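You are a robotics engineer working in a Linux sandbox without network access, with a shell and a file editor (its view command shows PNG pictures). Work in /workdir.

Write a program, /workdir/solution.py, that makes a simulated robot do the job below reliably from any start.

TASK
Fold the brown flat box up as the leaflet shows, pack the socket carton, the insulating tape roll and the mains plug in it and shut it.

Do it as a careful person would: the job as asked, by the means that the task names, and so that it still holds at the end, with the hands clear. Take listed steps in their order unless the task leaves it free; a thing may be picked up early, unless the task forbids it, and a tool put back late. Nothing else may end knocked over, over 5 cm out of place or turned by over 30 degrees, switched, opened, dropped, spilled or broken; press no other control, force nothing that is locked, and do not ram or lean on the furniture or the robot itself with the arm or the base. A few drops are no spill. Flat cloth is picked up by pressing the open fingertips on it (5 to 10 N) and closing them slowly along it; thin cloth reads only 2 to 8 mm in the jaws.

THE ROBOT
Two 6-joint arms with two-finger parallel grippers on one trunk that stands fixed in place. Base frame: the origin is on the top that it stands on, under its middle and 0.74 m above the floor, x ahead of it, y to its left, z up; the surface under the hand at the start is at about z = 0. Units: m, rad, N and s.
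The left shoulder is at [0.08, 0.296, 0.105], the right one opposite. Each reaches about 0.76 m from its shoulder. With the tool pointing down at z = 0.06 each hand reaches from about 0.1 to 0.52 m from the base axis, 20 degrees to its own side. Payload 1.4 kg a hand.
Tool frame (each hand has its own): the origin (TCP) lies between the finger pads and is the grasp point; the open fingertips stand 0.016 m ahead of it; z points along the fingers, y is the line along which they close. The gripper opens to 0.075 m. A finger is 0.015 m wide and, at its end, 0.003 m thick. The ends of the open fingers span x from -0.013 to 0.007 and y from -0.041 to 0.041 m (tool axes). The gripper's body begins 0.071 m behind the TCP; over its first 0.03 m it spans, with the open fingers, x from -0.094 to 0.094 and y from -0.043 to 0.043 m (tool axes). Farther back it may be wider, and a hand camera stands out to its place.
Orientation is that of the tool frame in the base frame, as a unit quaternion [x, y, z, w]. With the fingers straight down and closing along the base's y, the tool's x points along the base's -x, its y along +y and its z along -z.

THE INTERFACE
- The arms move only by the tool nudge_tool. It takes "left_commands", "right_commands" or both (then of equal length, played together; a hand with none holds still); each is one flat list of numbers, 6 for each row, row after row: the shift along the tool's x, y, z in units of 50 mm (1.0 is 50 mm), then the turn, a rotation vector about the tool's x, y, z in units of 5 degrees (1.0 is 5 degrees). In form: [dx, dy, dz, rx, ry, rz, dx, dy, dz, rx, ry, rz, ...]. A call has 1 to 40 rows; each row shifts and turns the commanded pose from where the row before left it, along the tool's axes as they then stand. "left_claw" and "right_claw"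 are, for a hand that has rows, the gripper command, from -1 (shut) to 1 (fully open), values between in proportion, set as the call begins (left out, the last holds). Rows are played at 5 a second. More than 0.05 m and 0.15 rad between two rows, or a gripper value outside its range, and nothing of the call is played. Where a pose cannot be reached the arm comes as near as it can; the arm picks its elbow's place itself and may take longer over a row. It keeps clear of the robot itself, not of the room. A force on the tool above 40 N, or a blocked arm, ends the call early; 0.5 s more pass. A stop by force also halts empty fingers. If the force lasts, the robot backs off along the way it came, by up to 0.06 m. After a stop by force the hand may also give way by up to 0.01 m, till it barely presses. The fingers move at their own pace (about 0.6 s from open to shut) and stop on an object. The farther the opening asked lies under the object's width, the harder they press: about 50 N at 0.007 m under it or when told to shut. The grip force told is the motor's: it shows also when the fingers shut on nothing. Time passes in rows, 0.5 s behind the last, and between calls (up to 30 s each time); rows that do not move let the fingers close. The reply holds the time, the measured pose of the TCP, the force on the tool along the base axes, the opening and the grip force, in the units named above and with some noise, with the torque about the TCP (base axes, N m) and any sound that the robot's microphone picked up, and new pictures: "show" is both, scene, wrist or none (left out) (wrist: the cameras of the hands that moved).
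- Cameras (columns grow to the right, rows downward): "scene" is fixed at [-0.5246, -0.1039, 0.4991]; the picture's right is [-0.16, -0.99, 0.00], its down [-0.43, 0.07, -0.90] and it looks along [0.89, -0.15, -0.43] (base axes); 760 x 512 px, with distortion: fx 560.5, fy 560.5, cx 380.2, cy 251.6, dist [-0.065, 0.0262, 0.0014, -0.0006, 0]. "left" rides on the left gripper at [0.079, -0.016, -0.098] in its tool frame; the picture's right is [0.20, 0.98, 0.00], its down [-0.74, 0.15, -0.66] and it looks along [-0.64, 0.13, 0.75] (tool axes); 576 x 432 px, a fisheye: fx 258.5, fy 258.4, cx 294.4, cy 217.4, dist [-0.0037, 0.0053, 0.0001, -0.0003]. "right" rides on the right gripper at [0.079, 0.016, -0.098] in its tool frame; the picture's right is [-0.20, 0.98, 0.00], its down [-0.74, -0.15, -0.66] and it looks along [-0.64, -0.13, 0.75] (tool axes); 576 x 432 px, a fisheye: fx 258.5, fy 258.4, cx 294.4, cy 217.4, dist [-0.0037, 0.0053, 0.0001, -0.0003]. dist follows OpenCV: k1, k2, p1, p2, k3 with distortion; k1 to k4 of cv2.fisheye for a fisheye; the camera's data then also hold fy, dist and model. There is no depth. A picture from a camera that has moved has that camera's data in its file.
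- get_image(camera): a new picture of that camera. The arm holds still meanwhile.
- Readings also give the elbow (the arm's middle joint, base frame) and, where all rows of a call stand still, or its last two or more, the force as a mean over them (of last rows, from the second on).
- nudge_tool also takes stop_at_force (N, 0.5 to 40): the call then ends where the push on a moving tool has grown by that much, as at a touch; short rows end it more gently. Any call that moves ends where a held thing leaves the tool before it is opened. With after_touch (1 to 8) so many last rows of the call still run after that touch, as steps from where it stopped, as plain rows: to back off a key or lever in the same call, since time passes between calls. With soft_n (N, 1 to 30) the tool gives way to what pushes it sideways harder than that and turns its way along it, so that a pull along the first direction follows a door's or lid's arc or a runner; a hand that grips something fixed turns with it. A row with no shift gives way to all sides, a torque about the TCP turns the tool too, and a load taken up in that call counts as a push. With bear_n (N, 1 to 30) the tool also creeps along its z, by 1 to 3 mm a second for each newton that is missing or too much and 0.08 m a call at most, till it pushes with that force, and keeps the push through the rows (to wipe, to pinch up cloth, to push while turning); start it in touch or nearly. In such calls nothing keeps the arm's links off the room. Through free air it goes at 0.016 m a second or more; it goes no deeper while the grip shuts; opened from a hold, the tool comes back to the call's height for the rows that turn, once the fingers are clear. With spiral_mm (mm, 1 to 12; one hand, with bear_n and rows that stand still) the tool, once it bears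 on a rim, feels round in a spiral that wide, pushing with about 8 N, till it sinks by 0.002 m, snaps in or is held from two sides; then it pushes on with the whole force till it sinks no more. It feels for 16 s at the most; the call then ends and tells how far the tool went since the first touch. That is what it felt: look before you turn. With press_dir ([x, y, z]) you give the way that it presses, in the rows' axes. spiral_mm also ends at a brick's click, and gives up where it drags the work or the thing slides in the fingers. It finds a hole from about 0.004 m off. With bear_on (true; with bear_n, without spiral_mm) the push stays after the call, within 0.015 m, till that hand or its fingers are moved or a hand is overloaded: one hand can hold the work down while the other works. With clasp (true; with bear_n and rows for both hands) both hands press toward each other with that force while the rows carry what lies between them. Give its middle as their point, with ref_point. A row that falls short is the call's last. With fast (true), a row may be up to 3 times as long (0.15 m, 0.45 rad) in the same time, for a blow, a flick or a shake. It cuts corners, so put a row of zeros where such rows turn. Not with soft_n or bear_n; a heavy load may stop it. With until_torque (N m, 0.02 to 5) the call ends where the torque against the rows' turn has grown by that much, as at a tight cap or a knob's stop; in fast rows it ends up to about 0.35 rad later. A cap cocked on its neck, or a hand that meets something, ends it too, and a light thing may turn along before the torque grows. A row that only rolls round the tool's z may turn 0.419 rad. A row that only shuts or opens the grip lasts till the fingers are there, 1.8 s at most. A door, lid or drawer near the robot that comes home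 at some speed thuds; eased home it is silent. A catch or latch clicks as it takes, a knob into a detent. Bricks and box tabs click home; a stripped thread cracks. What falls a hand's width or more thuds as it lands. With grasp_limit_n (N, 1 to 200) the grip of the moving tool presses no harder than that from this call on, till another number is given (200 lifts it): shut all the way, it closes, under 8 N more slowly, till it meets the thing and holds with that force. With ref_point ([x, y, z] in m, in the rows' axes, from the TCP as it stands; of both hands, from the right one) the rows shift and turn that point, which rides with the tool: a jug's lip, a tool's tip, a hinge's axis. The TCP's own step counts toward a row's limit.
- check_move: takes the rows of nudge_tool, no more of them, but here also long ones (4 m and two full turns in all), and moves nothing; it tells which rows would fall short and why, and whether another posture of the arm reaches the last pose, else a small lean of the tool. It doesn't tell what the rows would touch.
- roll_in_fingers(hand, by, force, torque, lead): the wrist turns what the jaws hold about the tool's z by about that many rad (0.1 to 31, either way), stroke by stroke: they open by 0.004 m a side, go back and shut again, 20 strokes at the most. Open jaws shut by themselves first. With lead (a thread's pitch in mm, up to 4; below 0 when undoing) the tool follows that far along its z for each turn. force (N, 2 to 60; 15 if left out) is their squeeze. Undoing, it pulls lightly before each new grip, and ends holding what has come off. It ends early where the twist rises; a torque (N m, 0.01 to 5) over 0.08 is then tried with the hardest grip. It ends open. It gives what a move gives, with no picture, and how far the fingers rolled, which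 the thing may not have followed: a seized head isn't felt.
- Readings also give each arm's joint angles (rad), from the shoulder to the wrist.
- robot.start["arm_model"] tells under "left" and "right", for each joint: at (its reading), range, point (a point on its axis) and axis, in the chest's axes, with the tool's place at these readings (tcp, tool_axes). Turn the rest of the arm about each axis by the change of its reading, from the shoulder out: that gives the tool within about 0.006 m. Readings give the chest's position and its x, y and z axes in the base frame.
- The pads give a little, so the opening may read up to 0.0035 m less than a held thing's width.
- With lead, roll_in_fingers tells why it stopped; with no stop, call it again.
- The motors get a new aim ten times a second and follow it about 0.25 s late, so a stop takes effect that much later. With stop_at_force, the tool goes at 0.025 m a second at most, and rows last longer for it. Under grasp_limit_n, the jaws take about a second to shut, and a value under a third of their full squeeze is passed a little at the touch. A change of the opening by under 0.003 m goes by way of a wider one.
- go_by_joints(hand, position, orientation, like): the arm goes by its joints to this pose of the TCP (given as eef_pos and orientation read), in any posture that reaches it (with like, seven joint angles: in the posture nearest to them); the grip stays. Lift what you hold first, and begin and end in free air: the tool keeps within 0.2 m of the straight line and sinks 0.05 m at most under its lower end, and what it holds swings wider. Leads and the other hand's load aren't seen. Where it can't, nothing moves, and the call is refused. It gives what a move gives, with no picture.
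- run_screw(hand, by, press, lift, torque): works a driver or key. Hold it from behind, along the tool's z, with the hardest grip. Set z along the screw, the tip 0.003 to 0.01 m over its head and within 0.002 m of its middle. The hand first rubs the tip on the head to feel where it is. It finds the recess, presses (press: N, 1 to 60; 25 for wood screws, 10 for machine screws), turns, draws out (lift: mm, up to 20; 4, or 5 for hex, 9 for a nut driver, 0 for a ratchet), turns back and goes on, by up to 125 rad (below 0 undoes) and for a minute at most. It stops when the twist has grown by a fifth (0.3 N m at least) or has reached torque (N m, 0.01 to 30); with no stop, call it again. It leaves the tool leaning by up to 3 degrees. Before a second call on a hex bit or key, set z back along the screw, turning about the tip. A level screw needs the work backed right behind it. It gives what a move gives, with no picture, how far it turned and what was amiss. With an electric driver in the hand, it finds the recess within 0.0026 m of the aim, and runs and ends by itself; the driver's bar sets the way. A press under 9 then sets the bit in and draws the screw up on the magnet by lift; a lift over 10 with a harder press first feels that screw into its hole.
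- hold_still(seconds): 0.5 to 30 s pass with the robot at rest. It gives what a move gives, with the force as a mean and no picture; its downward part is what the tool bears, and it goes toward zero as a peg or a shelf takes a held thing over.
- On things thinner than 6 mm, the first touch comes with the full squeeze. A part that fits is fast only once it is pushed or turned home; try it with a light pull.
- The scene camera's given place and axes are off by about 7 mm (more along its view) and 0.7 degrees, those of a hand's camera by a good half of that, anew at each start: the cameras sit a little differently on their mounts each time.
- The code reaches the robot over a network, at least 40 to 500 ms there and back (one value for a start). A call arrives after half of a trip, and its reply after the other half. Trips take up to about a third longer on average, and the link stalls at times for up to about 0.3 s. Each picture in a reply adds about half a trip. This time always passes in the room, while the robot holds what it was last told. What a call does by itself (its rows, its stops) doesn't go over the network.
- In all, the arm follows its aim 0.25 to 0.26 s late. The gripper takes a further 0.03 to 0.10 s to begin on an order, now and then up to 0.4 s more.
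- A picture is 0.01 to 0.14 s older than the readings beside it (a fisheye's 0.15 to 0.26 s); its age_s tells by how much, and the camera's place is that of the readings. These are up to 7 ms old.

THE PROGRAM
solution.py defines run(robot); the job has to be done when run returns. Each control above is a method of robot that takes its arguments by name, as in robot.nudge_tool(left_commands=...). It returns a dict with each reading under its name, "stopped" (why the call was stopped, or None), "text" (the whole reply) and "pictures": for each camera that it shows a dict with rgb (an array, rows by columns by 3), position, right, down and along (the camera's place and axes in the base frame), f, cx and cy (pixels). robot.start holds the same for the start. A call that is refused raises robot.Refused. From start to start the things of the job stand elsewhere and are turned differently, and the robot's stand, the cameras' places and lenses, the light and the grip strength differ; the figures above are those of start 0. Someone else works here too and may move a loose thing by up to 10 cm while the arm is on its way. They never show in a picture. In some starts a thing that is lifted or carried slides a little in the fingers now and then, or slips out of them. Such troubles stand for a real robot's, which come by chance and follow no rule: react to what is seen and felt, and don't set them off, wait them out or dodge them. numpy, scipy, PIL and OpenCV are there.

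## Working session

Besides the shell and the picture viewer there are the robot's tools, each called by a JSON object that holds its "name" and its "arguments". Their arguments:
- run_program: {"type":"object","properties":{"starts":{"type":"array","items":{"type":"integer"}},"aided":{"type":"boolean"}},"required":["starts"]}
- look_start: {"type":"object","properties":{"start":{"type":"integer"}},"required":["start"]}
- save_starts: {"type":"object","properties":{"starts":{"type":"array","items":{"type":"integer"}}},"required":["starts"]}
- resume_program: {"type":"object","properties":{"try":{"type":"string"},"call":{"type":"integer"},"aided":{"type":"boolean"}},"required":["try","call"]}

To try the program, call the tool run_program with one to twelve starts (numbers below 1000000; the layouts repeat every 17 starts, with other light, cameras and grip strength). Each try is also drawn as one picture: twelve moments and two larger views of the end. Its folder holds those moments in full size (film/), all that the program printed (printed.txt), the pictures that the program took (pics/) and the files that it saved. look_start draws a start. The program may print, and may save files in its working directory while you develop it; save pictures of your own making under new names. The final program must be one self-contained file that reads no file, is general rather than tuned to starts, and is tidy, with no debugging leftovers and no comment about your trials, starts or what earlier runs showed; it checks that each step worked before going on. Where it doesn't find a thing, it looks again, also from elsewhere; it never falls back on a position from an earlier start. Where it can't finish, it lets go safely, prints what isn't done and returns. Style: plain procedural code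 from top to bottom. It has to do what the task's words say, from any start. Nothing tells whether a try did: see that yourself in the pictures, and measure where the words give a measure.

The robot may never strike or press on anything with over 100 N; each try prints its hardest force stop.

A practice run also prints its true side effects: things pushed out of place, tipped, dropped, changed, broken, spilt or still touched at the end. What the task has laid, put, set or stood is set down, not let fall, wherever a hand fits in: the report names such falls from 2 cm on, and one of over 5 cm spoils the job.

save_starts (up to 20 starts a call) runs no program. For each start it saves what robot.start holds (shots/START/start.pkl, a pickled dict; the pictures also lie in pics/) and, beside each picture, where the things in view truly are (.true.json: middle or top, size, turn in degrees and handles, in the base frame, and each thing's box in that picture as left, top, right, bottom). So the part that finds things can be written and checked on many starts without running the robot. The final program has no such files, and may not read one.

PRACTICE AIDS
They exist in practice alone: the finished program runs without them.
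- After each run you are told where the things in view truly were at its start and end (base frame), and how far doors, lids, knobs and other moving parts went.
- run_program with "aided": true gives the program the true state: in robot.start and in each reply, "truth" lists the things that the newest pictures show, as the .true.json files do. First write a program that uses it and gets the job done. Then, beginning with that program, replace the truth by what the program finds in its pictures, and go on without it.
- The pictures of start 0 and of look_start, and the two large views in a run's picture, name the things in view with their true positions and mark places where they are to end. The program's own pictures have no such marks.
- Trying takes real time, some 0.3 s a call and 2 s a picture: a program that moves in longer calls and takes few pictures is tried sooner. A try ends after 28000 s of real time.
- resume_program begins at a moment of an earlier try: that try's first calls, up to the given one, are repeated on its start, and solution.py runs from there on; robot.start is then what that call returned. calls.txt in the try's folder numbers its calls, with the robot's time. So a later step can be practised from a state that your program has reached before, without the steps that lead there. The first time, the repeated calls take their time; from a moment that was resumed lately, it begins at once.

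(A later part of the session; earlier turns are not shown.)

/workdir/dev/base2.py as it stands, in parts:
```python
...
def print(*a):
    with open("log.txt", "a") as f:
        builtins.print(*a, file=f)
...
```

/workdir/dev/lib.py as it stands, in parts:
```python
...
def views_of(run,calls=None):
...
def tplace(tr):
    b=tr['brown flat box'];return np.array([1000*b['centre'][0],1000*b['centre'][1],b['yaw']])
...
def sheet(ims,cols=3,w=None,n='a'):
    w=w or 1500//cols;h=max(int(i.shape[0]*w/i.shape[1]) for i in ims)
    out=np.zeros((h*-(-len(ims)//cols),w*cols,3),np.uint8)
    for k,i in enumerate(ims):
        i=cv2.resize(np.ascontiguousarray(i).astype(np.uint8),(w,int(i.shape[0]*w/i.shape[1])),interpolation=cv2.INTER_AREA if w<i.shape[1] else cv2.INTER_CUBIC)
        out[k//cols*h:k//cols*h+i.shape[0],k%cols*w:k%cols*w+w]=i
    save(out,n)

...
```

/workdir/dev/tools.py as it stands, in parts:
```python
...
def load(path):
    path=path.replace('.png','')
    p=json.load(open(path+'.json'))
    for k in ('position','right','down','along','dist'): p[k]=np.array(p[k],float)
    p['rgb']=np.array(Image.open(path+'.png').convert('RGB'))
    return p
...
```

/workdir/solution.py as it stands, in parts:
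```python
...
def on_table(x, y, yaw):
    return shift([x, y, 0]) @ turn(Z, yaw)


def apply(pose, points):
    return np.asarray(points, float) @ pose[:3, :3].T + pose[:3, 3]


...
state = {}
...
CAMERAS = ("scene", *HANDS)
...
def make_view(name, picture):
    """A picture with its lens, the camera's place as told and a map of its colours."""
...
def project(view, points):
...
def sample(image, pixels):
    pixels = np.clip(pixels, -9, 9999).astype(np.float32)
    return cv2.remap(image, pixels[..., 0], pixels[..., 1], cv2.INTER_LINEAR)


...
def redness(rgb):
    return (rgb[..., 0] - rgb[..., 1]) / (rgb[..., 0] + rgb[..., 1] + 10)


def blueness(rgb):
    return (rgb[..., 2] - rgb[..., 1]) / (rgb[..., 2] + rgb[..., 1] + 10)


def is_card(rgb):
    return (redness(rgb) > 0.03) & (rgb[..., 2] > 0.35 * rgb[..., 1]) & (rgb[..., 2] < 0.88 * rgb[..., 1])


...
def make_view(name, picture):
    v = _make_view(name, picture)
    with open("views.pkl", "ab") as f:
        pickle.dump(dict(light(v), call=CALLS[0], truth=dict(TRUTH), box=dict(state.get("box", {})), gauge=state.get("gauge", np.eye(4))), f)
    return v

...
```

```bash
cd /workdir && ./lg | cut -c1-230
```

```text
== 048_start0
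blank [ 870. -230.  -93.] 0.77 [ 294. -321. -137.]
blank [ 860. -230.  -93.] 0.78 [ 294. -321. -137.]
survey 11 views 
calib [] [[ 860. -230.  -93.]]
calib [] [[ 860. -230.  -93.]]
gauge [566.  91.  44.]
  item 41 socket carton [  47.5 -112.5  110. ] 0.94 err [-488.4  126.   -45. ]
  item 42 tape roll [ 512.5 -601.5    4. ] 0.47 err [-699.9 -340.6 -130. ]
  item 43 mains plug [ 578. -362.  334.] 0.77 err [-509.4 -316.9  137. ]
MARK found 43 t 66.2
  item 45 mains plug [ 612. -354.  154.] 0.90 err [-475.4 -308.9  -43. ]
  item 47 mains plug [ 608.  -351.5  151. ] 0.89 err [-479.4 -306.4  -46. ]
carry mains plug right [ 609.2 -352.2    7.9] [ 0.5 -0.3 -0.8] [ 218.9 -530.9    7.9] 36
  held 35.2
   ~ 50 mains plug [0.589, -0.342, 0.01] -> [0.241, -0.5, 0.042] 6
   ~ 51 mains plug [0.241, -0.5, 0.042] -> [0.241, -0.502, 0.012] 6
  item 55 mains plug [ 239. -529.   44.] 0.67 err [-710.  -133.4  -41. ]
  item 58 socket carton [  65. -103.  109.] 0.67 err [-470.9  135.5  -46. ]
carry socket carton left [  65. -103.    4.] [-0. -0. -1.] [220. 338.   4.] 56
  held 55.0
   ~ 61 socket carton [0.055, -0.101, 0.013] -> [0.225, 0.339, 0.053] 4
   ~ 62 socket carton [0.225, 0.339, 0.053] -> [0.224, 0.339, 0.019] 4
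  item 66 socket carton [219. 337. -40.] 0.63 err [-132.9  140.2  -46. ]
MARK room 67 t 119.4
Traceback (most recent call last):
  File "solution.py", line 1028, in run
    main()
    ~~~~^^
  File "solution.py", line 1039, in main
    bring_blank()
    ~~~~~~~~~~~^^
  File "solution.py", line 914, in bring_blank
    drag_blank(place)
    ~~~~~~~~~~^^^^^^^
  File "solution.py", line 906, in drag_blank
    raise GiveUp("no hand reaches the flat box")
<run_path>.GiveUp: no hand reaches the flat box

== 048_start1
blank [ 305. -155.  105.] 0.92 [ 314. -151.  103.]
blank [ 310. -155.  105.] 0.93 [ 314. -151.  103.]
survey 18 views llllllllrrrrrrrslr
calib [0.7 1.5 1.3 1.8 1.2 1.7 1.3 1.4 2.4 2.4 1.6 1.5 2.5 1.4 1.2 0.1 2.6 1.4] [[ 322.8 -150.2  103.6]]
calib [0.7 1.5 1.3 1.8 1.2 1.7 1.3 1.4 2.4 2.4 1.6 1.5 2.5 1.4 1.2 0.1 2.6 1.4] [[ 322.8 -150.2  103.6]]
gauge [8.8 0.8 0.6]
  item 43 socket carton [ 262.5 -404.    53. ] 1.14 err [  3.3 -10.2 -23.6]
  item 44 tape roll [275.  60.  -1.] 0.64 err [-0.7  0.6 26.4]
  item 45 mains plug [172.   96.5 -48. ] 1.00 err [-6.4  7.1  1.4]
MARK found 45 t 73.0
  item 47 mains plug [173.   95.5 308. ] 0.84 err [-5.4  6.1 -2.6]
carry mains plug left [173.   95.5   4. ] [ 0. -0. -1.] [220. 338.   4.] 36
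  held 34.9
   ~ 50 mains plug [0.173, 0.091, 0.01] -> [0.225, 0.333, 0.044] 
   ~ 51 mains plug [0.225, 0.333, 0.044] -> [0.221, 0.334, 0.01] 
  item 55 mains plug [221. 338. 324.] 0.90 err [-3.9  4.1  2.4]
  item 58 tape roll [273.  62.  -3.] 0.59 err [-2.7  2.6 24.4]
carry tape roll left [273.  62.   4.] [ 0. -0. -1.] [310. 338.   4.] 57
  held 54.1
   ~ 61 insulating tape roll [0.27, 0.06, 0.009] -> [0.309, 0.334, 0.04] 
   ~ 62 insulating tape roll [0.309, 0.334, 0.04] -> [0.308, 0.335, 0.009] 
  item 66 tape roll [310.5 338.5   6. ] 0.65 err [-1.4  2.8 30.4]
MARK room 67 t 115.1
   ~ 69 brown flat box [0.314, -0.151, 0.002] -> [0.262, -0.044, 0.002] 
69 drag r[136 62 6.2] F[-10 4 9] o74.7 |  off [-53. 106.   2.] 
blank [270. -45. 105.] 0.95 [269.7 -43.7 105.6]
   ~ 76 brown flat box [0.262, -0.044, 0.002] -> [0.251, -0.026, 0.002] 
76 drag r[137 64 4.8] F[-8 3 10] o74.5 |  off [-64. 124.   1.] 
blank [260. -25. 105.] 0.93 [258.5 -24.8 104.6]
83 drag r[139 65 4.6] F[-9 4 7] o74.4 |  off [-67. 130.   1.] 
blank [255. -20. 105.] 0.93 [255.5 -19.8 104.6]
90 drag r[139 66 4.5] F[-5 1 8] o74.4 |  off [-68. 132.   1.] 
blank [255. -15. 105.] 0.93 [254.4 -17.9 104.6]
97 drag r[143 65 3.9] F[-5 1 8] o74.2 |  off [-68. 132.   1.] 
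blank [255. -15. 105.] 0.93 [254.4 -17.9 104.6]
104 drag r[143 65 3.8] F[-4 -1 9] o74.7 |  off [-68. 133.   1.] 
blank [255. -15. 105.] 0.93 [254.4 -16.9 104.6]
Traceback (most recent call last):
  File "solution.py", line 1028, in run
    main()
    ~~~~^^
  File "solution.py", line 1039, in main
    bring_blank()
    ~~~~~~~~~~~^^
  File "solution.py", line 916, in bring_blank
    raise GiveUp("the flat box could not be slid between the arms")
<run_path>.GiveUp: the flat box could not be slid between the arms

== 048_start3
blank [235. 315. 108.] 0.69 [225. 318. 107.]
blank [235. 315. 108.] 0.7 [225. 318. 107.]
survey 12 views llllllrrrslr
calib [0.8 1.6 2.9 1.3 2.3 1.9 0.6 0.5 1.9 1.4 2.1 0.7] [[223.4 320.3 108. ]]
calib [0.8 1.6 2.9 1.3 2.3 1.9 0.6 0.5 1.9 1.4 2.1 0.7] [[223.4 320.3 108. ]]
gauge [-1.6  2.3  1. ]
  item 31 socket carton [233.5  69.  -99. ] 0.67 err [-3.3 -1.5 -1. ]
  item 32 tape roll [100. 491. -16.] 0.76 err [  -0.4    1.9 -115. ]
  item 33 mains plug [-14. 485. 260.] 0.55 err [ 2.5  5.  85. ]
MARK found 33 t 50.0
  item 35 socket carton [233.  68.  81.] 0.50 err [ -3.8  -2.5 179. ]
carry socket carton right [233.  68.   4.] [ 0.  0. -1.] [ 220. -338.    4.] 34
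  held 33.0
   ~ 38 socket carton [0.234, 0.068, 0.013] -> [0.222, -0.336, 0.047] 1
   ~ 39 socket carton [0.222, -0.336, 0.047] -> [0.218, -0.337, 0.013] 
  item 43 socket carton [ 219.5 -338.    41. ] 0.49 err [ -8.5  -3.2 180. ]
MARK room 44 t 72.5
   ~ 46 brown flat box [0.225, 0.318, 0.002] -> [0.241, 0.091, 0.002] 
46 drag l[-274 50 9.7] F[14 2 9] o74.6 |  off [  20. -227.  -23.] 
blank [240.  90.  84.] 0.93 [243.4  93.6  85. ]
   ~ 53 brown flat box [0.241, 0.091, 0.002] -> [0.237, 0.051, 0.002] 
53 drag l[-258 96 8.4] F[3 -1 8] o74.1 |  off [  17. -267.  -23.] 
blank [240.  50.  84.] 0.9 [240.1  52.5  85. ]
60 drag l[-262 96 8.1] F[7 -1 8] o75.1 |  off [  16. -280.  -22.] 
blank [235.  35.  84.] 0.89 [239.4  39.5  86. ]
67 drag l[-265 100 7.4] F[12 0 7] o74.9 |  off [  16. -282.  -22.] 
blank [235.  35.  84.] 0.89 [239.4  38.5  86. ]
74 drag l[-264 99 7.1] F[6 -1 8] o74.4 |  off [  16. -282.  -22.] 
blank [235.  35.  84.] 0.89 [239.4  37.5  86. ]
81 drag l[-263 99 7.3] F[11 -1 6] o74.9 |  off [  16. -283.  -22.] 
blank [235.  35.  84.] 0.89 [239.4  37.5  86. ]
Traceback (most recent call last):
  File "solution.py", line 1028, in run
    main()
    ~~~~^^
  File "solution.py", line 1039, in main
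    bring_blank()
    ~~~~~~~~~~~^^
  File "solution.py", line 916, in bring_blank
    raise GiveUp("the flat box could not be slid between the arms")
<run_path>.GiveUp: the flat box could not be slid between the arms
```

```bash
cd /workdir && for r in 024 025 026; do echo "=== $r"; d=$(ls -d runs/${r}*|head -1); awk '/^BLOB/{f=1;next} f' $d/solution.py | head -14; done; for r in 032 034 035 036; do echo "=== $r"; d=$(ls -d runs/${r}*|head -1); [ $r != 032 ] && awk '/^BLOB/{f=1;next} f' $d/solution.py | sed -n 4,12p; tail -17 $d/log.txt | cut -c1-110; done
python3 - <<'E'
exec(open('/workdir/dev/lib.py').read())
V=views_of('048_start0')[:3]
ims=[v['raw'] for v in V]+[cv2.applyColorMap(np.clip((redness(v['rgb'])-blueness(v['rgb']))*is_card(v['rgb'])*800,0,255).astype(np.uint8),cv2.COLORMAP_JET)[...,::-1] for v in V]
sheet(ims,3,400)
for i in list(range(0,35,2))+[17,51,68]:
    st=pickle.load(open(f'shots/{i}/start.pkl','rb'));state['reply']=st;s=''
    T={t['name']:t for t in json.load(open(f'shots/{i}/pics/000_scene.true.json'))['things']}
    for n in CAMERAS:
        v=make_view(n,st['pictures'][n]);g=np.dstack([*np.mgrid[-70:70:3,-130:200:3],np.zeros((47,110))])
        c=sample(v['rgb'],project(v,apply(on_table(*tplace(T)),g)));c=c[is_card(c)]
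        if len(c)>300: s+=' %.2f/%.2f'%tuple(np.percentile(redness(c)-blueness(c),[5,50]))
    print(i,s,end=';')
E
```

```text
=== 024

def run(robot):
    resume(robot, BLOB)
    front(); front2()
    mark("front")
=== 025

def run(robot):
    resume(robot, BLOB)
    front(); front2()
    mark("front")
=== 026

def run(robot):
    resume(robot, BLOB)
    front(); front2()
    mark("front")
=== 032
150 (30, 18, 9) r[-2 -141 37.0] F[1 -3 -0] o48.0 | fw=34 wt=19 iw=10 
151 (50, 24, 12) r[-2 -114 57.8] F[2 -3 -4] o48.0 | Rs=75 Rf=78 fw=57 wt=21 
152 (66, 34, 20) r[-2 -89 63.3] F[-2 -5 1] o48.0 | Lf=85 Rf=84 fw=74 wt=26 iw=13 
153 (70, 55, 25) r[-2 -71 57.2] F[-0 -3 7] o47.8 | Lf=89 Rf=91 fw=85 wt=34 iw=17 
154 (74, 72, 26) r[-3 -60 51.2] F[-4 -5 4] o47.8 | Rs=77 Lf=106 Rf=105 fw=93 wt=41 iw=21 
155 (86, 78, 28) r[-3 -58 49.8] F[-1 -7 9] o48.1 | Lf=108 Rf=109 wt=46 iw=25 ([0.278, -0.042, 0.001], 0.0, 0)
156 (90, 88, 40) r[-3 -58 48.4] F[-4 -7 16] o47.9 | Ls=79 Rs=79 iw=32 ([0.278, -0.041, 0.001], 0.0, 0)
MARK front2 156 t 286.7
157 roll r[-3 -54 48.1] F[2 -6 17] o41.5 | Ls=83 Rs=83 wt=50 iw=41 ([0.278, -0.042, 0.001], 0.0, 0)
158 roll r[-3 -51 46.4] F[2 -3 18] o34.4 | wt=52 
159 roll r[-2 -48 45.9] F[1 -2 20] o26.2 | Ls=85 Rs=85 fw=92 wt=54 
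160 roll r[-2 -50 45.9] F[1 -1 22] o19.9 | wt=56 iw=38 
161 roll r[-2 -53 47.0] F[1 -1 22] o0.0 | Rf=106 wt=66 iw=24 
162 roll r[-2 -53 46.9] F[0 0 22] o0.0 |  
164 open r[-2 -51 46.6] F[-0 0 21] o40.0 | Ls=88 Rs=88 Lf=87 Rf=87 fw=69 wt=81 iw=27 
169 done | Ls=82? Rs=82 Lf=82 Rf=81 fw=52 wt=42 iw=20 ([0.278, -0.037, 0.002], 0.0, 0)
MARK front 169 t 302.0
=== 034
    for opening, z, f in ((44, 24, 6), (38, 18, 8), (31, 12, 9), (25, 7, 9), (25, 7, 0), (0, 7, 0), (0, 7, 0)):
        move({hand: [at_box(hand, [0, -63, z], -Z, -X, max(opening, 10), -Y, -f * Z)] * 4}, 40, {hand: opening}); ang("roll", hand)
    snap("left")
    set_jaws(hand, 40); ang("open", hand)
    rise(hand, holder)
    travel({h: [rest_pose(h)] for h in HANDS}); snap(); ang("done"); tframe()
    mark("front")
178 roll r[-3 -45 35.0] F[-0 -3 10] o44.1 | Ls=92 Rs=88 Lf=108 Rf=94 Lb=88 Rb=88 fw=91 wt=72 iw=38 
179 roll r[-2 -44 32.9] F[1 -0 15] o39.3 | Lf=107 wt=69 iw=45 
180 roll r[-5 -52 2.2] F[-0 0 3] o30.9 | Ls=89 Rs=89 Lf=89 Rf=89 fw=88 wt=87 iw=65 ([0.278, -0.038, 0.001], 0.
   ! 181 [('stopped', 'stopped in row 4 (right hand): the held thing left the tool; the commanded pose is now 
181 roll r[-5 -53 2.9] F[0 -0 0] o28.2 | wt=89 ([0.278, -0.039, 0.002], 0.0, 0)
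182 roll r[-2 -51 3.7] F[5 4 -0] o27.8 | wt=87 iw=69 ([0.281, -0.038, 0.002], 0.0, 0)
183 roll r[-1 -58 4.6] F[-1 0 -0] o8.7 | fw=90 wt=72 iw=108 ([0.281, -0.034, 0.003], 0.0, 0)
184 roll r[-1 -58 4.6] F[-1 1 -0] o8.7 |  
186 open r[-1 -57 5.4] F[0 1 -0] o39.9 | fw=83 wt=49 iw=82 ([0.282, -0.046, 0.002], 0.0, 0)
192 done | fw=86 wt=54 iw=95 ([0.264, -0.265, 0.125], 45.0, 9)
MARK front 192 t 335.5
=== 035
    state["command"][hand] = read_pose(hand)
    for opening, z, f, g in ((27, 12, 0, 200), (0, 12, 0, 200), (0, 12, 0, 200), (0, 12, 0, 12), (0, 8, 10, 12), (0, 6, 20, 12), (0, 6, 28, 12), (0, 6, 20, 5), (0, 6, 0, 5)):
        move({hand: [at_box(hand, [0, -58, z], -Z, -X, force=-f * Z)] * 4}, 40, {hand: opening}, grasp_limit_n=g); ang("roll", hand)
    DEBUG(state["reply"]["text"])
    snap("left")
    set_jaws(hand, 40, grasp_limit_n=200); ang("open", hand)
    if now("wt") > 80:
        rise(hand, holder)
        travel({h: [rest_pose(h)] for h in HANDS}); snap(); ang("done"); tframe()
left_grasp_force: 40.0
left_joint angles: [0.642, 0.183, 0.0, 2.309, 0.072, 0.963, 0.757]
left_elbow: [0.1142, 0.2604, 0.3632]
right_eef_pos: [0.2789, -0.0931, 0.023]
right_orientation: [0.002, 1.0, 0.001, -0.003]
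right_ft_force: [-1.1, -0.5, -1.2]
right_mean force: [-2.33, -1.51, -0.98]
right_wrist_torque: [-0.01, 0.01, -0.02]
right_opening: 0.0089
right_grasp_force: 38.3
right_joint angles: [0.663, 0.312, 0.0, 1.876, 0.956, 1.564, 0.667]
right_elbow: [0.1403, -0.2399, 0.3556]
right joints allow a turn about the tool's z of: [1.396, -2.793]
chest position: [0.0, -0.0002, 0.1051]
chest axes: [[1.0, 0.0, 0.0], [0.0, 1.0, 0.0], [0.0, 0.0, 1.0]]
188 open r[-0 -60 5.0] F[-0 -1 -0] o39.6 |  ([0.282, -0.038, 0.002], 0.0, 0)
MARK front 188 t 339.7
=== 036
    state["command"][hand] = read_pose(hand); tframe()
    for opening in (8, 8, 11.2):
        set_jaws(hand, opening); ang("o %s %s" % (opening, state["reply"]["right_grasp_force"]), hand)
    rise(holder, height=65)
    move({holder: [at_box(holder, [-45, y, z], leaning(-Y, 62), -X, force=-f * Z) for y, z, f in ((0, 65, 0), (-56, 60, 0), (-56, 50, 0))]}); ang("over", holder)
    for f in (8, 16, 24):
        move({holder: [at_box(holder, [-45, -56, 48], leaning(-Y, 62), -X, force=-f * Z)]}); ang("press", holder)
    snap("left")
    rise(holder)
178 o 8 52.4 r[-4 -61 4.7] F[-0 0 -0] o8.5 | Ls=88 Rs=88 Lf=90 Rf=90 Lb=87 Rb=88 fw=90 wt=72 iw=108 ([0.281, -
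179 o 8 52.7 r[-4 -61 4.7] F[-1 0 -0] o8.5 |  
180 o 11.2 0.0 r[-3 -61 4.8] F[0 1 0] o11.2 | wt=70 ([0.282, -0.036, 0.002], 0.0, 0)
   ? left [-45. -56.  60.] other hand -4
   ? left [-45. -56.  50.] other hand -4
182 over l[-42 -67 152.3] F[-4 5 0] o0.1 |  
   ? left [-45. -56.  48.] other hand -4
183 press l[-41 -68 142.5] F[-1 3 6] o0.1 |  ([0.283, -0.037, 0.002], 0.0, 0)
   ? left [-45. -56.  48.] other hand -3
184 press l[-41 -69 137.6] F[-0 5 13] o0.1 | wt=72 iw=106 ([0.283, -0.04, 0.002], 0.0, 0)
   ? left [-45. -56.  48.] other hand -2
185 press l[-41 -70 131.8] F[-4 9 18] o0.1 |  ([0.284, -0.04, 0.002], 0.0, 0)
188 open r[-2 -63 4.6] F[0 0 -1] o39.7 |  
MARK front 188 t 344.6
0  0.22/0.25 0.25/0.26;2  0.21/0.21 0.08/0.25 0.18/0.20;4  0.25/0.26;6  0.23/0.24 0.12/0.20;8  0.22/0.23 0.22/0.23;10  0.26/0.27 0.28/0.29;12  0.24/0.25;14  0.25/0.27;16  0.22/0.24 0.22/0.23;18  0.24/0.25 0.24/0.25;20  0.16/0.20 0.16/0.18;22  0.24/0.25 0.23/0.24;24  0.27/0.30;26  0.25/0.27;28  0.21/0.22 0.21/0.22;30  0.24/0.25 0.26/0.27;32  0.22/0.23 0.27/0.28;34  0.21/0.22 0.21/0.22;17  0.27/0.29 0.24/0.25;51  0.22/0.23 0.32/0.34;68  0.20/0.21 0.25/0.26;
```

View /workdir/v/a.png

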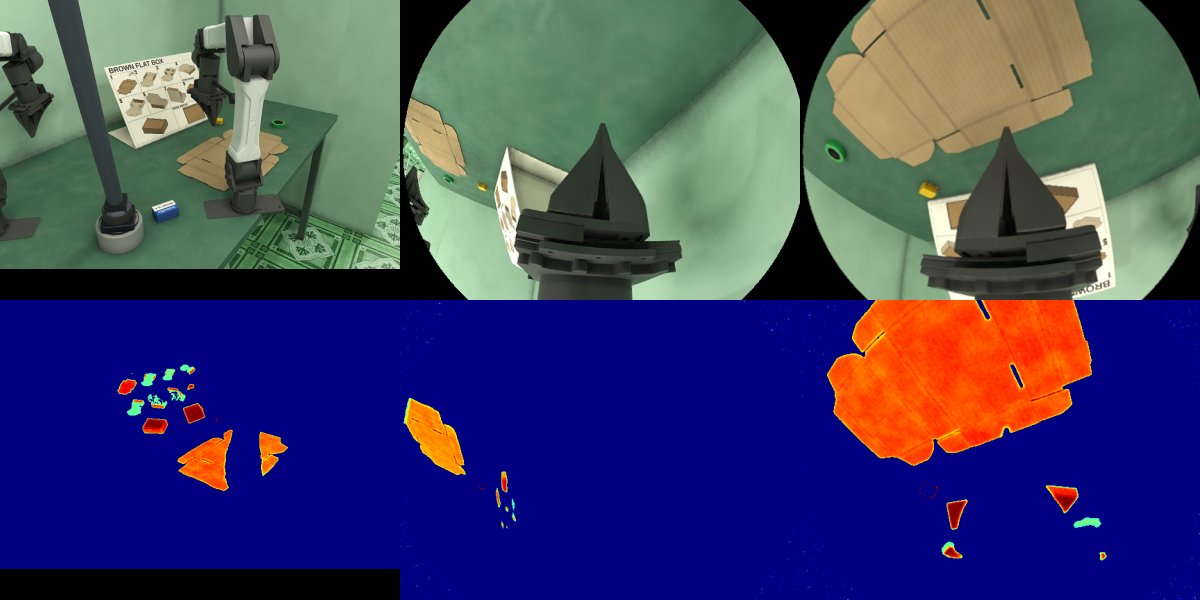

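```bash
cd /workdir && for r in 020 021 022 023; do echo "=== $r"; d=$(ls -d runs/${r}*|head -1); awk '/^def run/{f=1} f' $d/solution.py | head -14; done; cut -c1-120 runs/022*/log.txt | head -32; cut -c1-120 runs/020*/log.txt | tail -10
```

```text
=== 020
def run(robot):
    resume(robot, BLOB)
    side("right", -1, 68, 30, (12, 15))
    tframe(); mark("s1")
    side("left", 1, 68, 15, (12, 15))
    tframe(); mark("s2")
    for hand, s in (("left", 1), ("right", -1)):
        hold_down(OTHER[hand], [-35 * s, 0, 4], leaning(s * X, 20), Y, 12); ang("hold", OTHER[hand])
        ear(hand, s, -1, 9 + 2 * s)
        ear(hand, s, 1, 9 + 2 * s)
        rise(OTHER[hand])
        travel({h: [rest_pose(h)] for h in HANDS}); snap(); ang("done"); tframe()
    mark("ears")
=== 021
def run(robot):
    resume(robot, BLOB)
    slide("left", 1, np.array([300, 0, 90.]))
    for hand, s in (("left", 1), ("right", -1)):
        hold_down(OTHER[hand], [-45 * s, 10, 4], leaning(s * X, 25), Y, 12); ang("hold", OTHER[hand])
        ear(hand, s, -1, 168)
        ear(hand, s, 1, 168)
        rise(OTHER[hand])
        travel({h: [rest_pose(h)] for h in HANDS}); snap(); ang("done"); tframe()
    mark("ears")
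    slide("left", 1, np.array([275, -40, 0.]))
    mark("turned")
    front()
    mark("front")
=== 022
def run(robot):
    resume(robot, BLOB)
    front()
    mark("front")
=== 023
def run(robot):
    resume(robot, BLOB)
    front(); front2()
    mark("front")
139 hold l[-17 4 -0.6] F[-1 3 23] o0.1 | Ls=77 Rs=85 Lf=82 Rf=75 Lb=88 Rb=85 ([0.279, -0.04, 0.002], 0.0, 0)
141 push r[-1 -149 18.5] F[1 -10 -2] o34.1 | Rb=83 
142 lift r[-1 -146 35.0] F[0 -8 -1] o34.1 | fw=5 wt=5 iw=5 
143 lift r[-1 -142 47.5] F[3 -16 -1] o34.1 | fw=7 wt=11 iw=10 ([0.279, -0.04, 0.001], 0.0, 0)
144 off r[-1 -158 21.5] F[4 -4 -0] o34.1 | fw=-0 wt=1 iw=1 ([0.279, -0.04, 0.002], 0.0, 0)
148 45 r[-1 -102 76.9] F[1 -4 -1] o34.0 | fw=15 wt=46 iw=24 ([0.28, -0.04, 0.001], 0.0, 0)
149 90 r[-2 -9 64.0] F[0 -1 1] o33.9 | Rs=80 Rb=79 fw=19 wt=32 iw=7 ([0.28, -0.04, 0.002], 0.0, 0)
150 rel r[1 -105 69.2] F[2 2 1] o33.9 |  
MARK front1 153 t 273.3
154 roll 90 r[-2 -58 49.7] F[-2 -7 7] o42.1 | Ls=80 Rs=84 Lf=87 Rf=82 fw=34 wt=97 iw=17 ([0.28, -0.041, 0.001], 0.0, 0)
155 roll r[-3 -62 39.2] F[-1 -4 3] o34.7 | Lf=84 Rf=80 fw=30 wt=99 
156 roll r[-2 -68 35.5] F[1 -3 6] o27.9 | Ls=83 Rs=87 fw=24 wt=104 
157 roll r[-2 -73 26.8] F[1 -2 4] o20.1 | Lf=89 Rf=89 fw=15 wt=118 ([0.28, -0.041, 0.002], 0.0, 0)
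158 roll r[-2 -98 36.4] F[2 -7 15] o2.3 | Ls=82 Rs=82 Lf=82 Rf=75 fw=-0 wt=96 iw=5 
159 open r[-3 -78 20.3] F[1 -2 3] o40.5 | wt=103 iw=12 
164 done | fw=14 wt=62 iw=9 ([0.28, -0.031, 0.002], 1.0, 0)
MARK front 164 t 290.3
103 done |  
105 hold l[39 0 1.1] F[-1 -4 15] o0.0 | Rf=88 
107 50 r[-84 -105 22.0] F[-7 -7 5] o54.3 | Ls=123 Rs=83 Lf=15 Rf=78 fw=-8 bw=2 ([0.308, -0.095, 0.004], 90.0, 2)
108 100 r[-65 -70 19.8] F[0 -10 -1] o54.4 | Ls=90 Lf=4 fw=1 bw=0 ([0.308, -0.095, 0.002], 90.0, 0)
109 145 r[-78 -31 22.5] F[-0 3 -1] o54.3 | Ls=81 Lf=2 
   ! 110 [('stopped', 'stopped in row 4 (right hand): the held thing left the tool; the commanded pose is now the measur
110 squeeze r[-94 -30 22.8] F[0 0 0] o6.2 | Ls=84 
112 rel r[-93 -79 55.4] F[-1 5 -4] o54.0 | Ls=81 ([0.308, -0.094, 0.002], 90.0, 0)
   unreachable? right [ 205.06 -229.89   -3.32] (array([-0.13, -1.01,  2.93,  0.66,  1.1 ,  0.15]), np.float64(0.1232449
   ! 113 [('right hand out of reach, approached as far as the arm can', "row 8 (row 8: the arm would meet the robot's bo
```

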